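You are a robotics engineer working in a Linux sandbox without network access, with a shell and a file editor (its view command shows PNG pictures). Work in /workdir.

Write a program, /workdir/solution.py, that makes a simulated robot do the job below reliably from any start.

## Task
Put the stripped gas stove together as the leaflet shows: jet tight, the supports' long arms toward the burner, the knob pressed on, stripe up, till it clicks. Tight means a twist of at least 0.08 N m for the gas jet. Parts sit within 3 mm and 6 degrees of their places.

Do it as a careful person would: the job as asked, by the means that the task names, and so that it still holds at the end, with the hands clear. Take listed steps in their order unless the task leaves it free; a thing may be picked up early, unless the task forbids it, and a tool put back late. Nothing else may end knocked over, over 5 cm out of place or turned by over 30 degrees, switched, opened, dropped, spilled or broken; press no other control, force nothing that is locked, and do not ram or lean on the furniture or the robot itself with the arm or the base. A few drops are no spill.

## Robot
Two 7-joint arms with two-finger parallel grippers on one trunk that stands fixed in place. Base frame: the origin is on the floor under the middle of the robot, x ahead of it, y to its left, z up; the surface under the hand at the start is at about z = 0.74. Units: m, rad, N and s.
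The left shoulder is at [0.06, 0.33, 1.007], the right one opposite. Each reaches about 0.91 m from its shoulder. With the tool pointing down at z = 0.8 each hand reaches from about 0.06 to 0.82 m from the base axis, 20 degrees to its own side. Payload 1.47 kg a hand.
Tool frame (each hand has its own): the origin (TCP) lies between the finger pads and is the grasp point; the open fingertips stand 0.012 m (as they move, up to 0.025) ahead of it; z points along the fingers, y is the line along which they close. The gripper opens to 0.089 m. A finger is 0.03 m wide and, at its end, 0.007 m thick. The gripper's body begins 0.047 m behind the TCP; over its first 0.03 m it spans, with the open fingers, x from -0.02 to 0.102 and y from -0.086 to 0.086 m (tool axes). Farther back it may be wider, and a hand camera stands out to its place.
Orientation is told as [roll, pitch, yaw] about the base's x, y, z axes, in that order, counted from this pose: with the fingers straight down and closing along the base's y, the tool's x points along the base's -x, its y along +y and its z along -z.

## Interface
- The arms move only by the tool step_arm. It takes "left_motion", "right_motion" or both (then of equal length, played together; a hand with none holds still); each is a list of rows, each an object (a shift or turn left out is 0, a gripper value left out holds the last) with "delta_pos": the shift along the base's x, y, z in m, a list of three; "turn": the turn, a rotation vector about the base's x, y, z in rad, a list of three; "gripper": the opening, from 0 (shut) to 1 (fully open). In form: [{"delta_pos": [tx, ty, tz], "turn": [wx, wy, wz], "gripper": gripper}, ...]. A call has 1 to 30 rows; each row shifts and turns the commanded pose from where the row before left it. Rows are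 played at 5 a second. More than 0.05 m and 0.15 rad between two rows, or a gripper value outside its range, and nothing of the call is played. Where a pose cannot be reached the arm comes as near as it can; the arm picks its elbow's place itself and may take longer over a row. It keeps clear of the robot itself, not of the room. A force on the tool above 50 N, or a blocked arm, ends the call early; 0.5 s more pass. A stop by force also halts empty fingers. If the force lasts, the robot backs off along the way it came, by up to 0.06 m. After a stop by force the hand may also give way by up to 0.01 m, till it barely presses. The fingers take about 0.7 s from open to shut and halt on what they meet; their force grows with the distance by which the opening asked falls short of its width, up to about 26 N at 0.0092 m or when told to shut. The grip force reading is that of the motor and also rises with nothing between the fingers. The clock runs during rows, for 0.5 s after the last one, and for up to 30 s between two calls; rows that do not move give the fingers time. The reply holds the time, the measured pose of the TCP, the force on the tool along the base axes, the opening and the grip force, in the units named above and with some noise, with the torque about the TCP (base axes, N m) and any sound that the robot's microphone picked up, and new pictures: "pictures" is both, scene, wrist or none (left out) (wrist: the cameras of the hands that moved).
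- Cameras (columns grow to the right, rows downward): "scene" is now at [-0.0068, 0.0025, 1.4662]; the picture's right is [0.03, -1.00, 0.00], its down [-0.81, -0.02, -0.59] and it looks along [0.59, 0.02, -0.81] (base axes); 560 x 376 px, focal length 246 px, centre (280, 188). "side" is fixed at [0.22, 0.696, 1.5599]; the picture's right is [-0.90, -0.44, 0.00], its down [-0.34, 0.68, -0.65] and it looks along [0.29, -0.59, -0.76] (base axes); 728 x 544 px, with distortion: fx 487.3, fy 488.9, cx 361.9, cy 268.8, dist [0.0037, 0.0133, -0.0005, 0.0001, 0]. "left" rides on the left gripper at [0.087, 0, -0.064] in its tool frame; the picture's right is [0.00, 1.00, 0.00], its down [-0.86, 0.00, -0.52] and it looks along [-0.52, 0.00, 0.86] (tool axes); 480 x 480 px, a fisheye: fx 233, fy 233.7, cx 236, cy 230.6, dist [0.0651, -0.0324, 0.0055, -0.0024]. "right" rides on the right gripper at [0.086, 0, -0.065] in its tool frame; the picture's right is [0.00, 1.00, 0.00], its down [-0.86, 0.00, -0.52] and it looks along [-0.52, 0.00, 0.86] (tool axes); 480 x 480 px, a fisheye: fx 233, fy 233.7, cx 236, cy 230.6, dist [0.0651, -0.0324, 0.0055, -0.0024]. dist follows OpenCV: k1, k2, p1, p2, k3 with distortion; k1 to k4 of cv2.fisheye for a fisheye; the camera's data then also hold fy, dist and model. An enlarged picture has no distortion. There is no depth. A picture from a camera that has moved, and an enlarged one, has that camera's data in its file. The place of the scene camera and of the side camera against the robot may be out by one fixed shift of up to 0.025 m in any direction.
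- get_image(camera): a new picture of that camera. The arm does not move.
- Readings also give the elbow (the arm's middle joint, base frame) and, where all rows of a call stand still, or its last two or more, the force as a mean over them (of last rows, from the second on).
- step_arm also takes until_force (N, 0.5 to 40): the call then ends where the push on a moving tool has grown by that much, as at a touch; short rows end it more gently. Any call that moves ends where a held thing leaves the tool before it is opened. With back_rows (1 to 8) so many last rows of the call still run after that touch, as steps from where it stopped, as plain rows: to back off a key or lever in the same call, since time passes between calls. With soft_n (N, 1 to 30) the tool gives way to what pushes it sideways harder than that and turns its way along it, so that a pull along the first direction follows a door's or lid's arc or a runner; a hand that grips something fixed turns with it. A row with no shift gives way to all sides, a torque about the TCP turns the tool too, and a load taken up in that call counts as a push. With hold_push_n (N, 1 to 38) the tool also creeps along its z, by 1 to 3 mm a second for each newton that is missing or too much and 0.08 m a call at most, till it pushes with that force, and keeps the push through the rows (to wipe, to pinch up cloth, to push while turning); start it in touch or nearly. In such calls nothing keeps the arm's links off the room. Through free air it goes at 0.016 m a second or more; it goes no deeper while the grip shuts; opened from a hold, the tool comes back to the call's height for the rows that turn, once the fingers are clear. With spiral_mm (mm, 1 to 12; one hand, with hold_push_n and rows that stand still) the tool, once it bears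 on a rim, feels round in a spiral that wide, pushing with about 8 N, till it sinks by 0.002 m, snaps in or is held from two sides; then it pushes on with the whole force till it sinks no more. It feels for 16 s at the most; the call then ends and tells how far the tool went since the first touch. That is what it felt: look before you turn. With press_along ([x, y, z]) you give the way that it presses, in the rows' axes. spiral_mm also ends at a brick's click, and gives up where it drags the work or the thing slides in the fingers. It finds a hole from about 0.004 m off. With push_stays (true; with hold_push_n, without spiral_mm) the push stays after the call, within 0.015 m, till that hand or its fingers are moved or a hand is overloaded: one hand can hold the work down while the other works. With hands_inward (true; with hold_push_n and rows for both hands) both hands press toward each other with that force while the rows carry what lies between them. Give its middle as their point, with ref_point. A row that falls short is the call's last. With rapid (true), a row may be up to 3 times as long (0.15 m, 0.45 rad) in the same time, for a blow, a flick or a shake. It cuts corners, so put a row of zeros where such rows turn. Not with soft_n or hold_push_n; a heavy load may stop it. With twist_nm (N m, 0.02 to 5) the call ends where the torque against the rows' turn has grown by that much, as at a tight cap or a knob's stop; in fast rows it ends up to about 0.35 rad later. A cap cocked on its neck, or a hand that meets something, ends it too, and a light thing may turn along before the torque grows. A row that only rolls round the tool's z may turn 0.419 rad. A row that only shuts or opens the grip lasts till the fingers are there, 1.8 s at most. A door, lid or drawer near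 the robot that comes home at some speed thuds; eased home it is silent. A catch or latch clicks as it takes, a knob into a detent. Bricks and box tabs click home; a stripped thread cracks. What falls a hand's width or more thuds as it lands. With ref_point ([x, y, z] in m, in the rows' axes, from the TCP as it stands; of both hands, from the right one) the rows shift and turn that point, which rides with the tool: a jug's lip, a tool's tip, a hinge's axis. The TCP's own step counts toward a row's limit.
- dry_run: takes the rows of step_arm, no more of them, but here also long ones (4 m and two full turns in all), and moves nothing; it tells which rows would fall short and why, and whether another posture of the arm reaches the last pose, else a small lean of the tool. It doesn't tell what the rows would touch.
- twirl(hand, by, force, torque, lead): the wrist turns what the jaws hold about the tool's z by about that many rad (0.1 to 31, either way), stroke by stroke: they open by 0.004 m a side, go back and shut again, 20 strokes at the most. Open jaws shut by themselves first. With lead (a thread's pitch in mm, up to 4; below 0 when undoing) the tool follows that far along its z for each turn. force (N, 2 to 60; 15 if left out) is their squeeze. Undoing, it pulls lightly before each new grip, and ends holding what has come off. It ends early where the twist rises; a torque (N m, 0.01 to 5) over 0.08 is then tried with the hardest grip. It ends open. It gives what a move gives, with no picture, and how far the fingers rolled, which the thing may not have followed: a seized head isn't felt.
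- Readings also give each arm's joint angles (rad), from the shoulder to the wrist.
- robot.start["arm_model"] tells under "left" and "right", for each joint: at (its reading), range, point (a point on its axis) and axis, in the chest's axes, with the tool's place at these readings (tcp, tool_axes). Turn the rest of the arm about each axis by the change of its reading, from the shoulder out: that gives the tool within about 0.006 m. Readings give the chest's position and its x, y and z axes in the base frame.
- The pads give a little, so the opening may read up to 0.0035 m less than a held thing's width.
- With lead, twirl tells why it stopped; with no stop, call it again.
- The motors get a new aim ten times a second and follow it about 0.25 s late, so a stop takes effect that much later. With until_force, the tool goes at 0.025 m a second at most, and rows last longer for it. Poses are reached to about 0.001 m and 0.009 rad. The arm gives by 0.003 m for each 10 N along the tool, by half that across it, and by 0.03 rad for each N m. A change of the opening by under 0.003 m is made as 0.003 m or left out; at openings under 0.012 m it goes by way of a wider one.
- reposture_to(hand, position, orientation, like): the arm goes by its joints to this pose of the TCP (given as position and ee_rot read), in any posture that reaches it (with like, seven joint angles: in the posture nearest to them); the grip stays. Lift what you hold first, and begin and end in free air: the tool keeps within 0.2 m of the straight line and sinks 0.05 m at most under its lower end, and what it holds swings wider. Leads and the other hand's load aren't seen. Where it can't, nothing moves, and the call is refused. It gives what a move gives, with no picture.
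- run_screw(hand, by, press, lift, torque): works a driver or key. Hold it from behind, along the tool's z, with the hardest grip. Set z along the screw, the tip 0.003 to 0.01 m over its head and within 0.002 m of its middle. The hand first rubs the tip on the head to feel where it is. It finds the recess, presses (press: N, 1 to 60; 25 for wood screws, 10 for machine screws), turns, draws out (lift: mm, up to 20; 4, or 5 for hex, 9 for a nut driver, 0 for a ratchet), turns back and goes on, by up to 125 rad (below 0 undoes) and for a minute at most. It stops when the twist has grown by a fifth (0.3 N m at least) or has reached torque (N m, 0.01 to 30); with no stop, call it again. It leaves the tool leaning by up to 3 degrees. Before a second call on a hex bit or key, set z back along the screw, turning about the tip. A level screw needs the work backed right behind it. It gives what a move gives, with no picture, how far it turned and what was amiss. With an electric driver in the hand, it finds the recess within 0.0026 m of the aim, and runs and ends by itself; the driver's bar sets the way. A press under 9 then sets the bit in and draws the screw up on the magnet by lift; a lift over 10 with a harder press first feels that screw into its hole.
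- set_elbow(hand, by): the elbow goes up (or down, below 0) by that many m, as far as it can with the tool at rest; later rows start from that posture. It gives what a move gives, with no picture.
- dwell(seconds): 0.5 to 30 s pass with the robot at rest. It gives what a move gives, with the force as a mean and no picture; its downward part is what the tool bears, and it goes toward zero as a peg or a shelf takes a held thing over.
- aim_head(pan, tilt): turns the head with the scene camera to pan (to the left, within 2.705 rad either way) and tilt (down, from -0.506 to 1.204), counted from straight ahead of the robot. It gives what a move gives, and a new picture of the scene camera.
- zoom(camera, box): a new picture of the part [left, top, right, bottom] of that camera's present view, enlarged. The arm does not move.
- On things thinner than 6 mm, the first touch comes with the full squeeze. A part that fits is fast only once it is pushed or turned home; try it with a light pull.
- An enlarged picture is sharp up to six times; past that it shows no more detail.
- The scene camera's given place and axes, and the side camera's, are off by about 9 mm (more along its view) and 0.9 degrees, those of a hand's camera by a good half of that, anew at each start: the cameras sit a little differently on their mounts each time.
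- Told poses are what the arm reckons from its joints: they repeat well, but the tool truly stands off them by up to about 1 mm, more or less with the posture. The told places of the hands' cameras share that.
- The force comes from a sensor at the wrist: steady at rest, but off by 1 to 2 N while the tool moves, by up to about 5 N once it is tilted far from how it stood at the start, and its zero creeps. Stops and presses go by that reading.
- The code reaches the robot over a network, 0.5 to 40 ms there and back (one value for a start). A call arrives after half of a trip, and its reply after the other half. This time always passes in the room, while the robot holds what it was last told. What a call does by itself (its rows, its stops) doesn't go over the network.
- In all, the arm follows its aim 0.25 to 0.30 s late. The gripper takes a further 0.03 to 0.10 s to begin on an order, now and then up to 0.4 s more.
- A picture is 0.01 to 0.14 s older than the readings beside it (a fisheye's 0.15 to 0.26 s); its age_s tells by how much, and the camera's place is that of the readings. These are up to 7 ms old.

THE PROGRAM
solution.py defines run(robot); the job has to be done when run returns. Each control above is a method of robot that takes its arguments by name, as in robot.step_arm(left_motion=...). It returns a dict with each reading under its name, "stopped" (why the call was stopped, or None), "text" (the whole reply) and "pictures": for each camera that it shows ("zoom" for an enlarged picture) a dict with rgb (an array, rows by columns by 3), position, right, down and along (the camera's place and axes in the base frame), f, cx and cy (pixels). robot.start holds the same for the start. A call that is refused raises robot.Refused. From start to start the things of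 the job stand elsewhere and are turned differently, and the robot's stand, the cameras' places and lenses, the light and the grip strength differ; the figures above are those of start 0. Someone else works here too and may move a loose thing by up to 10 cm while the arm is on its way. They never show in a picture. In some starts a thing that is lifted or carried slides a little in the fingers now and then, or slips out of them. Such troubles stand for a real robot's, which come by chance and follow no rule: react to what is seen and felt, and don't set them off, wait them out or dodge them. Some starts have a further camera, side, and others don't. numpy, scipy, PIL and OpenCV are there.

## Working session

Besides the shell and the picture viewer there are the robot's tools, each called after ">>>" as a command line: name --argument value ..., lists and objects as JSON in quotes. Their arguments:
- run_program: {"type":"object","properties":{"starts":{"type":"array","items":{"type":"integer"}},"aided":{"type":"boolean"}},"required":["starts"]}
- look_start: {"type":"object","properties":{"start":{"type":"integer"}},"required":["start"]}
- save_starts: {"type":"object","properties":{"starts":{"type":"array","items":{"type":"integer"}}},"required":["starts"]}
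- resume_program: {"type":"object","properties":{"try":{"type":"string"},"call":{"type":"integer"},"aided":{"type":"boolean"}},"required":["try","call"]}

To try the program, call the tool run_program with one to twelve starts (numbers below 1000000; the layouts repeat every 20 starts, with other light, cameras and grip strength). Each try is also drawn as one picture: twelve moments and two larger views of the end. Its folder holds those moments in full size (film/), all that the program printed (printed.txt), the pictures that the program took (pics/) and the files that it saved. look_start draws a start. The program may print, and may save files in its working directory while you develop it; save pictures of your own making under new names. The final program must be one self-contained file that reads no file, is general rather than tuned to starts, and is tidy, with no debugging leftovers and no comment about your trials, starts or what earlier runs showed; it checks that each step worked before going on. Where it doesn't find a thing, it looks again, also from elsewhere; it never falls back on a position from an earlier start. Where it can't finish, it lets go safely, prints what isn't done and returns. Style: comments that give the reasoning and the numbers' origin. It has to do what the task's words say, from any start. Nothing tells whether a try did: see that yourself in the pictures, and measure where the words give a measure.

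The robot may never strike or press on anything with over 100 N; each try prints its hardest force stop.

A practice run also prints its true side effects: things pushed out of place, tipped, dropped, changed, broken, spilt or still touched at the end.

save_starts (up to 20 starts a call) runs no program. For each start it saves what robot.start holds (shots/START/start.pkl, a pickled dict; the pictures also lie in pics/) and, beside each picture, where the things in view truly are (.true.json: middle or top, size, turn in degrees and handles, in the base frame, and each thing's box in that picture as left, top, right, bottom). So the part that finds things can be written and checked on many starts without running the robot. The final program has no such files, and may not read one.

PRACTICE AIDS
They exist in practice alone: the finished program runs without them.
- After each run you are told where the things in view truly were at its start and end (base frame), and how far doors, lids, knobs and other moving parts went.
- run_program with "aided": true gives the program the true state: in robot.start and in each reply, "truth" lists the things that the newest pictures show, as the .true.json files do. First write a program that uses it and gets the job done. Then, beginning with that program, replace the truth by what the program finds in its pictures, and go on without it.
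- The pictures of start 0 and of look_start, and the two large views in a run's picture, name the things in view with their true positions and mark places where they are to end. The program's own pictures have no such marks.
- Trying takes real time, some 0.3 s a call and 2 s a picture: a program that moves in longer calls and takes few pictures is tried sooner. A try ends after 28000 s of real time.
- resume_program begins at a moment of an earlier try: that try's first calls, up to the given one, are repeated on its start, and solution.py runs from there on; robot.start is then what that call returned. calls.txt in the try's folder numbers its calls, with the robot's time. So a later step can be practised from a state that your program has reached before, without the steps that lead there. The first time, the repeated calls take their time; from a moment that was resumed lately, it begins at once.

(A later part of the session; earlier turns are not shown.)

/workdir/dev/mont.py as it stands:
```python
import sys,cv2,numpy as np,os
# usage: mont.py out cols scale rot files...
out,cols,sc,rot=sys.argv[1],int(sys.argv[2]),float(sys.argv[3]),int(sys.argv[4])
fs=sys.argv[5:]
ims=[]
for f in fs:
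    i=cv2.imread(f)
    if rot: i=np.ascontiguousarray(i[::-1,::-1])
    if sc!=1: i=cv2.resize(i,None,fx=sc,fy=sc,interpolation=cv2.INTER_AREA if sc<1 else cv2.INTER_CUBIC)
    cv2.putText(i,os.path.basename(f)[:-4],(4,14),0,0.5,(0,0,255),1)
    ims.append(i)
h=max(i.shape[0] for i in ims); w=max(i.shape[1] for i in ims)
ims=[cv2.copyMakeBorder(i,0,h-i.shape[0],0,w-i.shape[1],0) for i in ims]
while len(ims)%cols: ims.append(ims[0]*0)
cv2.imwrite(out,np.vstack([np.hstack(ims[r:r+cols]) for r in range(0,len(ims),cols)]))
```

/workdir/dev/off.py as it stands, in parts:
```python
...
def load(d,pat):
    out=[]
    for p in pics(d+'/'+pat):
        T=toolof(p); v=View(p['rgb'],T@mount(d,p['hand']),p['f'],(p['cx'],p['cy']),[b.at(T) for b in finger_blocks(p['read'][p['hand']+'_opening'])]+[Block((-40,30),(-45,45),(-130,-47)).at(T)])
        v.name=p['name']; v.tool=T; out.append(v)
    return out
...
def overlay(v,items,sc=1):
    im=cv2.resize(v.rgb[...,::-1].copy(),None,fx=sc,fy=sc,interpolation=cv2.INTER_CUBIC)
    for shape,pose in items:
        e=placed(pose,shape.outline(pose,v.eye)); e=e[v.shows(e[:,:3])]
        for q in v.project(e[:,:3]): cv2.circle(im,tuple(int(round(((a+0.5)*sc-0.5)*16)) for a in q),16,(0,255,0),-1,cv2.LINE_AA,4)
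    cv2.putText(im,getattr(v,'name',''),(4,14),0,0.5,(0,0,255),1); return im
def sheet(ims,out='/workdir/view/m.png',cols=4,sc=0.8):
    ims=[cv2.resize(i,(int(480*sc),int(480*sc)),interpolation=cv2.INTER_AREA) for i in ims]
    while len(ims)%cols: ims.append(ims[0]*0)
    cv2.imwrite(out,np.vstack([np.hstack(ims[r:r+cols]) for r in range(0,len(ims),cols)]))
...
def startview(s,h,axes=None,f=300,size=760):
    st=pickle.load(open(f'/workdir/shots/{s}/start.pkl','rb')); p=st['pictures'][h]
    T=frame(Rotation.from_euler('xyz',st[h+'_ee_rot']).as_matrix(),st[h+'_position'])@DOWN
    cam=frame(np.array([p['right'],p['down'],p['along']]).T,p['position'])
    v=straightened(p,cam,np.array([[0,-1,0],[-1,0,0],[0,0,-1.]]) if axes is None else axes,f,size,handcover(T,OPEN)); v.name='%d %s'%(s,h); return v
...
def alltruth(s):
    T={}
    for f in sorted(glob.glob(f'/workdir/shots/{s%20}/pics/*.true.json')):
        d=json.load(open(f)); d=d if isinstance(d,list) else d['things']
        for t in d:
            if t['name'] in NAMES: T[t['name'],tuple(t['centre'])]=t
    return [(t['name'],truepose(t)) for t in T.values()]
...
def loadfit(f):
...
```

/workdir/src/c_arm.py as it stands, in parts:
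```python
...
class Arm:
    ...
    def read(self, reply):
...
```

```bash
cd /workdir; show(){ grep -v "step_arm" runs/022_start$1/log.txt | awk -v a=$2 -v b=$3 '{n=substr($1,2)+0} n>=a&&n<=b' | sed -e 's/ M \[.*//' | cut -c1-170; echo; }; grep "fit.*\(SUPPORT\|RACK\)" runs/022_start129/log.txt | head -8 | cut -c1-160; n=$(grep -m1 "===== support" runs/022_start129/log.txt | sed 's/\[//;s/ .*//'); show 129 $n $((n+26)); r=runs/022_start129; python3 dev/mont.py view/m.png 4 1 0 $(ls $r/o_06[4-9]_SUPPORT*.jpg | head -8)
```

```text
[41 39]  fit 005_RACK 0.83 (689.5 -178.6 739.9 | 0.0 -0.0 82.3) d [ 0.06 -0.01 -0.11] 
[67 68]  fit 015_SUPPORT 0.89 (748.9 -186.2 747.7 | -0.0 0.0 -97.7) d [-0.07  0.03 -0.19] T [0.751, -0.179, 0.775] y-98.0 t0 z0.748
[68 68]  fit 016_SUPPORT 0.90 (709.4 -180.8 747.7 | 0.0 0.0 -97.7) d [ 0.09  0.06 -0.15] T [0.711, -0.174, 0.775] y-98.0 t0 z0.748
[69 68]  fit 017_SUPPORT 0.83 (669.9 -175.5 747.7 | -0.0 0.0 -97.6) d [ 0.22 -0.07 -0.15] T [0.671, -0.168, 0.775] y-98.0 t0 z0.748
[70 68]  fit 018_SUPPORT 0.79 (630.6 -170.2 747.8 | -0.0 0.0 -97.6) d [ 0.06 -0.05 -0.12] T [0.632, -0.163, 0.775] y-98.0 t0 z0.748
[268 450]  fit 064_SUPPORT 0.78 (631.6 -164.9 748.0 | -0.0 0.0 -97.8) d [ 0.03  0.17 -0.02] T [0.632, -0.163, 0.775] y-98.0 t0 z0.748
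[272 455]  fit 065_SUPPORT 0.72 (631.6 -165.0 748.2 | -0.0 0.0 -97.8) d [-0.06 -0.14  0.17] T [0.632, -0.163, 0.775] y-98.0 t0 z0.748
[272 455]  fit 066_SUPPORT 0.68 (631.3 -165.8 748.1 | -0.0 0.0 -97.9) d [-0.26 -0.75 -0.06] T [0.632, -0.163, 0.775] y-98.0 t0 z0.748
[258 429]  fit 063_CAP 0.78 (587.7 210.8 824.9 | 0.0 0.1 45.7) d [0.18 0.03 0.23] T [0.588, 0.211, 0.833] y172.0 t0 z0.825
[258 429]   result cap (0.5 -0.2 0.2 | 0.0 0.0 90.0)
[258 429] ===== support
[259 435]   grip 17.8 -> 17.5 F [-0.2  0.3 -0.3]
[261 440] reposture_to {'hand': 'left'} | 
[263 442] travel left [ 299.9  500.  1079.9] q [-0.94 -0.97  0.02  2.6   0.46  1.22 -1.02] err 0.1
[265 448] reposture_to {'hand': 'right'} | 
[267 450] travel right [ 630.3 -170.7  870.7] q [ 0.25  0.5   0.03  1.64 -0.01  1.   -1.16] err 0.7
[268 450]  fit 064_SUPPORT 0.78 (631.6 -164.9 748.0 | -0.0 0.0 -97.8) d [ 0.03  0.17 -0.02] T [0.632, -0.163, 0.775] y-98.0 t0 z0.748
[270 454]   press False (6, 0.004) short [-0.05  0.47 -0.34] F [ 0.1  0.3 -0.3]
[272 455]  fit 065_SUPPORT 0.72 (631.6 -165.0 748.2 | -0.0 0.0 -97.8) d [-0.06 -0.14  0.17] T [0.632, -0.163, 0.775] y-98.0 t0 z0.748
[272 455]  fit 066_SUPPORT 0.68 (631.3 -165.8 748.1 | -0.0 0.0 -97.9) d [-0.26 -0.75 -0.06] T [0.632, -0.163, 0.775] y-98.0 t0 z0.748
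[273 456]   grip 0.0 -> 4.0 F [ 0.2  0.4 -0.1]
[275 457]  fit 067_SUPPORT 0.62 (631.3 -165.2 748.5 | -0.2 0.2 -97.8) d [ 0.06 -0.22  0.36] T [0.632, -0.163, 0.775] y-98.0 t0 z0.748
[275 457]   bias support 0.62 [-0.22  0.11 -0.36] rot [0.03 0.02 0.06] at [-0.72 -0.2  52.44] open 4.0
[276 458]   vantage drip pan [  0.   0. 100.]
[279 464] travel right [521.2 148.9 985.9] q [ 0.78  0.78  0.05  0.87 -0.04  1.5   0.06] err 0.4
[281 464]  fit 068_PAN 0.86 (587.2 210.8 791.7 | -0.0 0.1 -89.9) d [-0.23  0.2  -1.58] T [0.586, 0.211, 0.807] y-90.0 t0 z0.793
[284 467] travel right [523.7 146.9 884.6] q [ 0.79  0.76  0.02  1.17 -0.01  1.2   0.02] err 0.4
```

View /workdir/view/m.png

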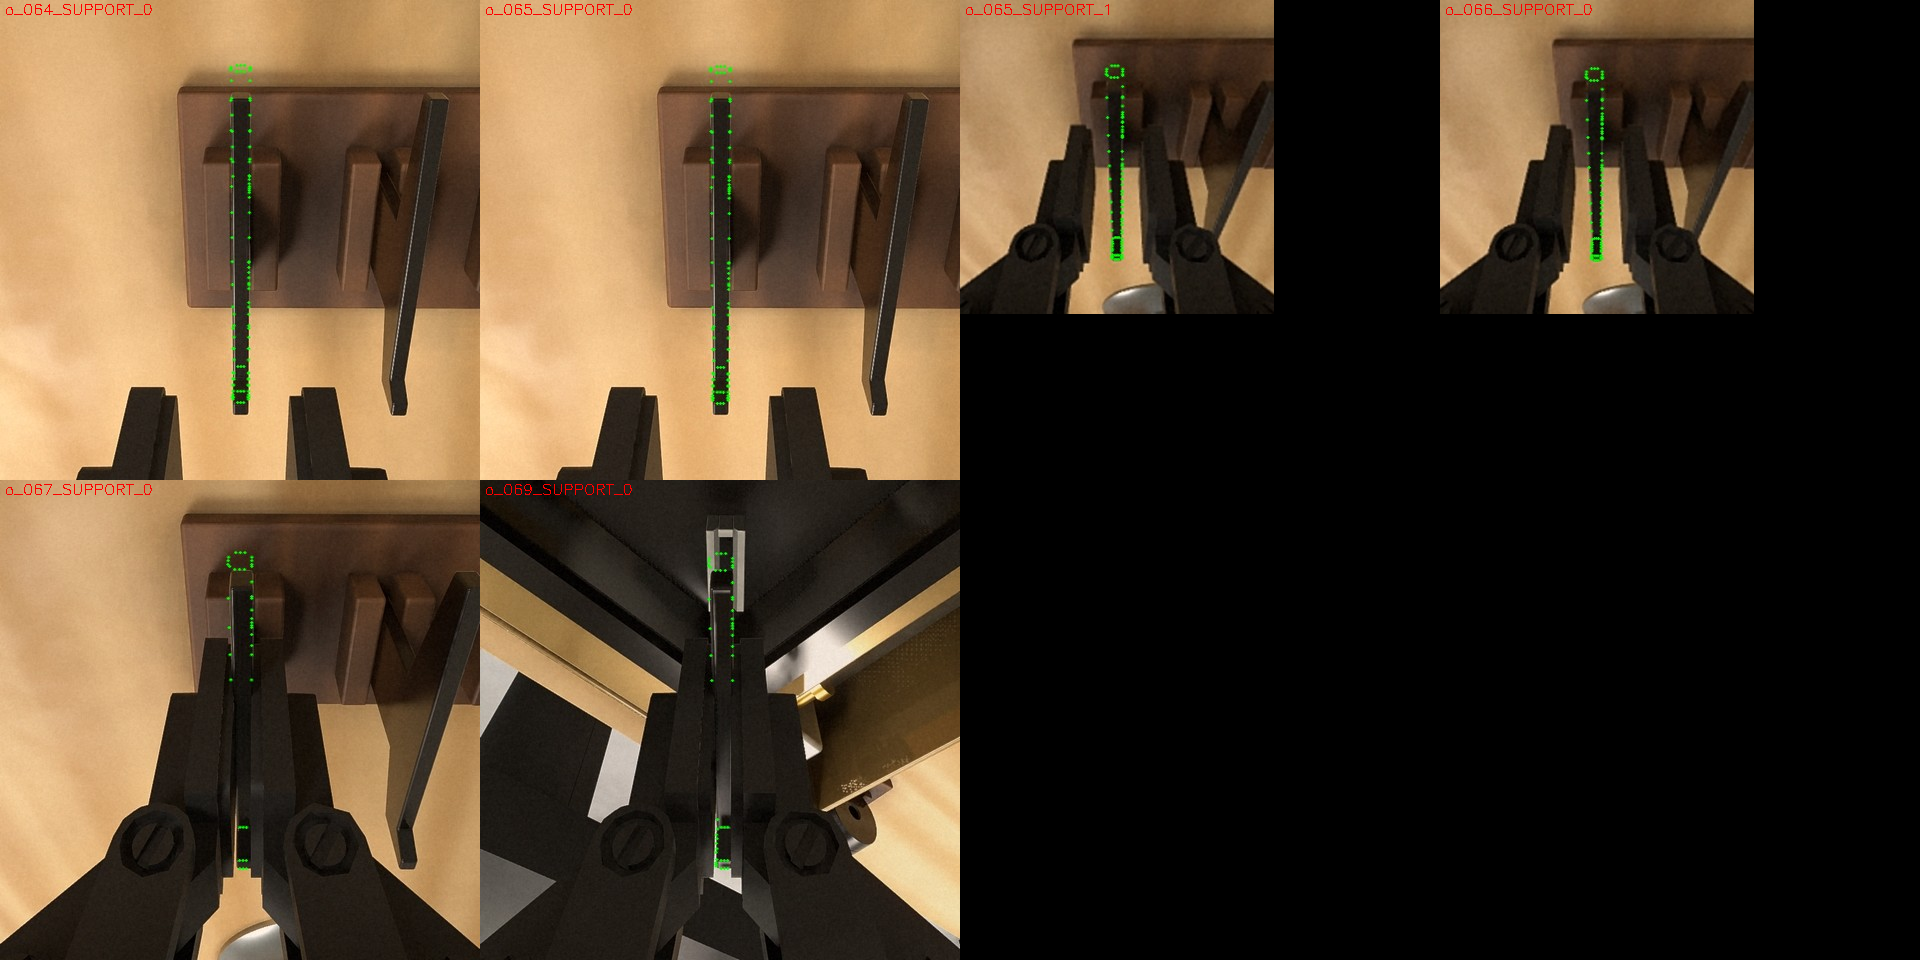

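```bash
cd /workdir; for s in 124 128 125; do grep -A22 "TROUBLE.*slipped" runs/022_start$s/log.txt | grep "TROUBLE\|now.*\(support\[\|knob\)" | cut -c1-150; done; python3 - <<'EOF'
import re,glob,cv2,numpy as np
ims=[]
for s,calls in((124,[380]),(128,[660,844])):
    d='/workdir/runs/022_start%d'%s; L=open(d+'/log.txt').read().split('\n')
    for c in calls:
        tags=[l.split(' fit ')[1].split()[0] for l in L if ' fit ' in l and 'RACK' in l and int(l[1:].split()[0])>c]
        ims.append(cv2.resize(cv2.imread(d+'/o_%s_0.jpg'%tags[0]),(600,600)))
cv2.imwrite('/workdir/view/m.png',np.hstack(ims))
EOF
```

```text
[380 572] !!! TROUBLE Lost('the support slipped from the fingers') [('left', array([ 300.2,  500.2, 1080. ]), 0.018), ('right', array([ 768. , -224.8,
[391 580]      now pan support[0.54, 0.187, 0.823] y139.0 t0 z[0.796, 0.851]
[391 580]      now pan support[0.79, -0.231, 0.776] y-111.0 t59 z[0.759, 0.792]
[391 580]      now pan support[0.812, -0.23, 0.776] y-111.0 t5 z[0.748, 0.803]
[391 580]      now pan support[0.848, -0.243, 0.775] y-111.0 t0 z[0.748, 0.803]
[391 580]      now gas knob[0.474, -0.197, 0.768] y-72.0 t90 z[0.749, 0.788]
[391 580]      now knob rest[0.479, -0.195, 0.746] y-72.0 t0 z[0.74, 0.753]
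[660 922] !!! TROUBLE Lost('the support slipped from the fingers') [('left', array([ 300.2,  500.4, 1080.2]), 0.0888), ('right', array([ 562.5, -224.9
[671 930]      now pan support[0.425, 0.222, 0.823] y135.0 t0 z[0.796, 0.851]
[671 930]      now pan support[0.495, -0.173, 0.742] y-172.0 t90 z[0.74, 0.744]
[671 930]      now pan support[0.603, -0.217, 0.775] y-99.0 t0 z[0.748, 0.803]
[671 930]      now pan support[0.544, 0.222, 0.823] y45.0 t0 z[0.796, 0.851]
[671 930]      now gas knob[0.309, -0.116, 0.768] y-86.0 t90 z[0.749, 0.788]
[671 930]      now knob rest[0.314, -0.116, 0.746] y-86.0 t0 z[0.74, 0.753]
[844 1135] !!! TROUBLE Lost('the support slipped from the fingers') [('left', array([ 299.8,  500. , 1080. ]), 0.0888), ('right', array([ 602.3, -228.
[855 1142]      now pan support[0.425, 0.222, 0.823] y135.0 t0 z[0.796, 0.851]
[855 1142]      now pan support[0.495, -0.173, 0.742] y-172.0 t90 z[0.74, 0.744]
[855 1142]      now pan support[0.603, -0.22, 0.775] y-99.0 t0 z[0.748, 0.803]
[855 1142]      now pan support[0.544, 0.222, 0.823] y45.0 t0 z[0.796, 0.851]
[855 1142]      now gas knob[0.309, -0.116, 0.768] y-86.0 t90 z[0.749, 0.788]
[625 886] !!! TROUBLE Lost('the knob slipped from the fingers') [('left', array([395.2, -15.9, 918.8]), 0.0), ('right', array([ 300.3, -449.4, 1079.6]
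[636 894]      now pan support[0.425, 0.272, 0.823] y135.0 t0 z[0.796, 0.851]
[636 894]      now pan support[0.425, 0.154, 0.823] y-135.0 t0 z[0.796, 0.851]
[636 894]      now pan support[0.544, 0.153, 0.823] y-45.0 t0 z[0.796, 0.851]
[636 894]      now pan support[0.543, 0.272, 0.823] y45.0 t0 z[0.796, 0.851]
[636 894]      now gas knob[0.102, -0.011, 0.16] y-85.0 t90 z[0.132, 0.187]
[636 894]      now knob rest[0.443, -0.152, 0.746] y-76.0 t0 z[0.74, 0.753]
```

View /workdir/view/m.png

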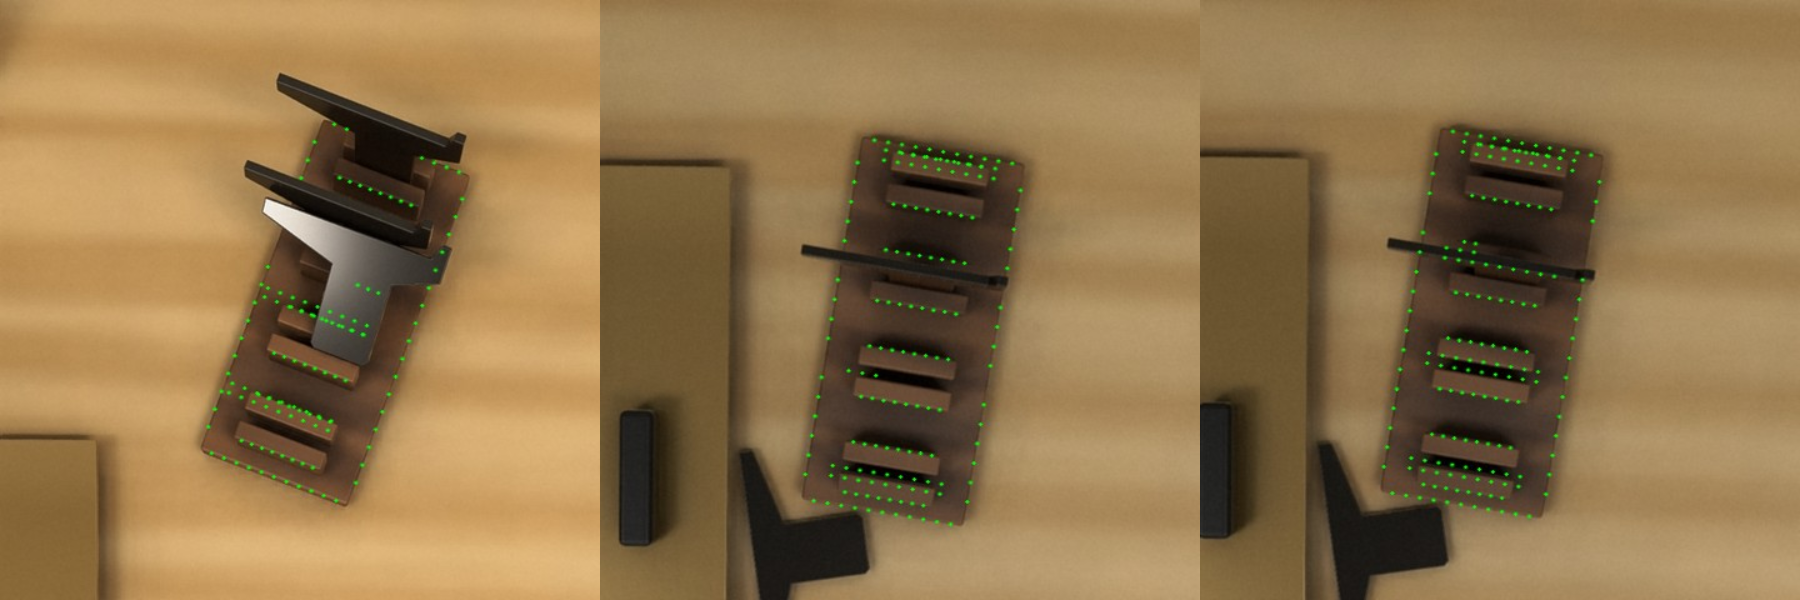

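```bash
cd /workdir; r=runs/022_start141; grep "fit.*\(IGNITER\|KNOB\|CUP\|CROWN\)" $r/log.txt | cut -c1-50 | tr '\n' ';'; cat > dev/t18.py <<'EOF'
exec(open('/workdir/dev/off.py').read())
import re
r='/workdir/runs/022_start141'
L=open(r+'/log.txt').read()
def held(kind,name): 
    ls=L.split('\n'); i=[k for k,l in enumerate(ls) if 'held '+name in l][0]; return loadfit(r+'/f_%s.pkl'%ls[i-1].split(' fit ')[1].split()[0])
ims=[]
for k,n in(('IGNITER','igniter'),('KNOB','knob')):
    A=held(k,n); ims.append(overlay(A['views'][0],[(globals()[k].shape,A['pose'])]))
A=loadfit(sorted(glob.glob(r+'/f_*KNOB.pkl'))[-1-2-2]); ims.append(overlay(A['views'][0],[(KNOB.shape,A['pose'])]))
T=dict(alltruth(1)); 
v=startview(1,'left'); 
d='/workdir/runs/009_start108'
print(os.listdir(d)[:60])
sheet(ims,cols=3,sc=1.2)
EOF
OMP_NUM_THREADS=1 python3 dev/t18.py; grep -i "board\|rest\|rack" truth_all.txt | head -5 | cut -c1-400; python3 -c "
import json;d=json.load(open('/workdir/shots/0/pics/'+[f for f in __import__('os').listdir('/workdir/shots/0/pics') if 'side.true' in f][0]));d=d if isinstance(d,list) else d['things']
for t in d: print({k:t[k] for k in t if k in('name','size','centre','yaw','foot_top_z')})"
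```

```text
[42 38]  fit 006_IGNITER 0.26 (669.8 291.2 748.0 |;[43 38]  fit 007_IGNITER 0.31 (669.7 291.5 748.0 |;[44 38]  fit 008_IGNITER 0.28 (663.6 232.3 748.0 |;[50 50]  fit 009_CROWN 0.54 (310.0 587.0 748.0 | -;[51 50]  fit 010_CROWN 0.48 (308.8 589.0 740.1 | -;[52 50]  fit 011_IGNITER 0.91 (317.0 452.2 748.0 |;[62 61]  fit 013_KNOB 0.75 (317.5 -144.3 768.0 | -;[63 61]  fit 014_CUP 0.90 (583.6 -315.2 739.9 | 0.;[84 89]  fit 017_CROWN 0.71 (310.1 586.4 747.9 | -;[145 261]  fit 030_IGNITER 0.98 (316.2 452.3 748.1;[149 266]  fit 031_IGNITER 0.66 (316.5 452.4 748.6;[149 266]  fit 032_IGNITER 0.81 (316.1 452.6 748.3;[152 268]  fit 033_IGNITER 0.64 (316.3 452.8 748.5;[162 278]  fit 035_IGNITER 0.71 (485.8 170.4 806.2;[169 289]  fit 036_IGNITER 0.88 (485.4 171.3 762.2;[251 383]  fit 048_CUP 0.99 (585.5 -317.5 739.8 | ;[255 388]  fit 049_CUP 0.82 (585.5 -317.6 739.8 | ;[255 388]  fit 050_CUP 0.91 (585.8 -317.7 739.9 | ;[258 391]  fit 051_CUP 0.88 (585.7 -317.7 739.9 | ;[268 403]  fit 053_CUP 0.95 (485.3 210.8 834.6 | -;[276 418]  fit 054_CUP 0.84 (485.8 210.4 770.4 | -;[285 433]  fit 055_CROWN 0.72 (309.2 587.5 748.0 |;[285 433]  fit 056_CROWN 0.48 (308.2 587.5 740.4 |;[289 438]  fit 057_CROWN 0.69 (309.8 587.6 748.9 |;[289 438]  fit 058_CROWN 0.69 (309.6 587.6 748.8 |;[292 440]  fit 059_CROWN 0.71 (309.3 587.9 748.5 |;[297 448]  fit 060_CUP 0.90 (485.8 211.5 770.3 | -;[300 450]  fit 061_CROWN 0.69 (485.8 211.6 846.6 |;[307 458]  fit 062_CROWN 0.61 (485.1 212.4 814.9 |;[325 482]  fit 067_CROWN 0.77 (485.3 212.0 815.1 |;[539 748]  fit 113_KNOB 0.69 (319.9 -145.4 768.3 |;[543 753]  fit 114_KNOB 0.65 (320.2 -145.5 768.9 |;[543 753]  fit 115_KNOB 0.67 (319.8 -145.6 769.0 |;[546 756]  fit 116_KNOB 0.70 (319.4 -145.2 768.4 |;[556 765]  fit 118_KNOB 0.65 (317.3 64.4 780.7 | -;['sv_right3.png',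 'fin_right_1_a.json', 'zm_right2_cover.png', 'sv_left3.png', 'sv_left2.json', 'zm_left0_igniter.png', 'log.txt', 'zm_right2_cover.json', 'film', 'zm_right0_cap.png', 'fin_right_1_b.json', 'fin_left_0_a.json', 'zm_right0_cup.json', 'sv_left0.png', 'fin_left_0_b.json', 'sv_left1.png', 'fin_left_1_b.json', 'calls.txt', 'zm_right3_cover.json', 'fin_left_1_a.png', 'sv_right0.json', 'solution.py', 'zm_left1_pan.png', 'zm_right0_rack.png', 'fin_left_0_b.png', 'sv_left2.png', 'mount_right.npy', 'zm_left3_igniter.json', 'sv_right2.png', 'zm_right0_cup.png', 'fin_left_1_a.json', 'zm_right0_rack.json', 'zm_right1_cup.png', 'sv_right3.json', 'zm_right0_cover.png', 'fin_left_1_b.png', 'start.pkl', 'zm_right3_knob.json', 'zm_right3_knob.png', 'sv_right1.png', 'zm_right0_cap.json', 'fin_right_0_b.png', 'zm_left0_jet.json', 'sv_left1.json', 'zm_left0_pan.json', 'zm_right2_rack.png', 'sv_right0.png', 'zm_right0_knob.json', 'zm_left0_pan.png', 'zm_right1_cup.json', 'sv_right1.json', 'zm_right1_rack.json', 'printed.txt', 'fin_right_0_a.json', 'allt.pkl', 'zm_right0_cover.json', 'fin_right_0_a.png', 'zm_right2_rack.json', 'zm_left0_jet.png', 'fin_left_0_a.png']
   knob rest [0.393, -0.244, 0.746] [0.06, 0.05, 0.013] -70.0 0 [0.74, 0.753] 
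   support rack [0.523, -0.252, 0.751] [0.07, 0.156, 0.022] -82.0 0 [0.74, 0.762] 
   knob rest [0.31, -0.146, 0.746] [0.06, 0.05, 0.013] -87.0 0 [0.74, 0.753] 
   knob rest [0.312, -0.162, 0.746] [0.06, 0.05, 0.013] -64.0 0 [0.74, 0.753] 
   support rack [0.482, -0.16, 0.751] [0.07, 0.156, 0.022] -93.0 0 [0.74, 0.762] 
{'name': 'stripped gas stove', 'centre': [0.498, 0.086, 0.779], 'size': [0.335, 0.277, 0.078], 'yaw': -174.0, 'foot_top_z': [0.74, 0.818]}
{'name': 'spark igniter', 'centre': [0.364, 0.331, 0.78], 'size': [0.012, 0.012, 0.065], 'yaw': -95.0, 'foot_top_z': [0.748, 0.813]}
{'name': 'drip pan', 'centre': [0.605, 0.433, 0.754], 'size': [0.22, 0.22, 0.028], 'yaw': -88.0, 'foot_top_z': [0.74, 0.767]}
{'name': 'burner cup', 'centre': [0.735, -0.249, 0.766], 'size': [0.054, 0.054, 0.051], 'yaw': 24.0, 'foot_top_z': [0.74, 0.791]}
{'name': 'burner crown', 'centre': [0.375, 0.466, 0.756], 'size': [0.056, 0.056, 0.016], 'yaw': -95.0, 'foot_top_z': [0.748, 0.764]}
{'name': 'burner cap', 'centre': [0.566, -0.394, 0.748], 'size': [0.058, 0.058, 0.017], 'yaw': -78.0, 'foot_top_z': [0.74, 0.757]}
{'name': 'canister bay cover', 'centre': [0.543, -0.129, 0.753], 'size': [0.07, 0.261, 0.026], 'yaw': -90.0, 'foot_top_z': [0.74, 0.766]}
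{'name': 'pan support', 'centre': [0.463, -0.253, 0.775], 'size': [0.078, 0.004, 0.055], 'yaw': -82.0, 'foot_top_z': [0.748, 0.803]}
{'name': 'pan support', 'centre': [0.503, -0.248, 0.775], 'size': [0.078, 0.004, 0.055], 'yaw': -82.0, 'foot_top_z': [0.748, 0.803]}
{'name': 'pan support', 'centre': [0.542, -0.242, 0.775], 'size': [0.078, 0.004, 0.055], 'yaw': -82.0, 'foot_top_z': [0.748, 0.803]}
{'name': 'pan support', 'centre': [0.582, -0.237, 0.775], 'size': [0.078, 0.004, 0.055], 'yaw': -82.0, 'foot_top_z': [0.748, 0.803]}
{'name': 'gas jet', 'centre': [0.368, 0.381, 0.757], 'size': [0.015, 0.015, 0.018], 'yaw': -95.0, 'foot_top_z': [0.748, 0.766]}
{'name': 'gas knob', 'centre': [0.387, -0.246, 0.768], 'size': [0.039, 0.039, 0.029], 'yaw': -70.0, 'foot_top_z': [0.749, 0.788]}
{'name': 'knob rest', 'centre': [0.393, -0.244, 0.746], 'size': [0.06, 0.05, 0.013], 'yaw': -70.0, 'foot_top_z': [0.74, 0.753]}
{'name': 'support rack', 'centre': [0.523, -0.252, 0.751], 'size': [0.07, 0.156, 0.022], 'yaw': -82.0, 'foot_top_z': [0.74, 0.762]}
```

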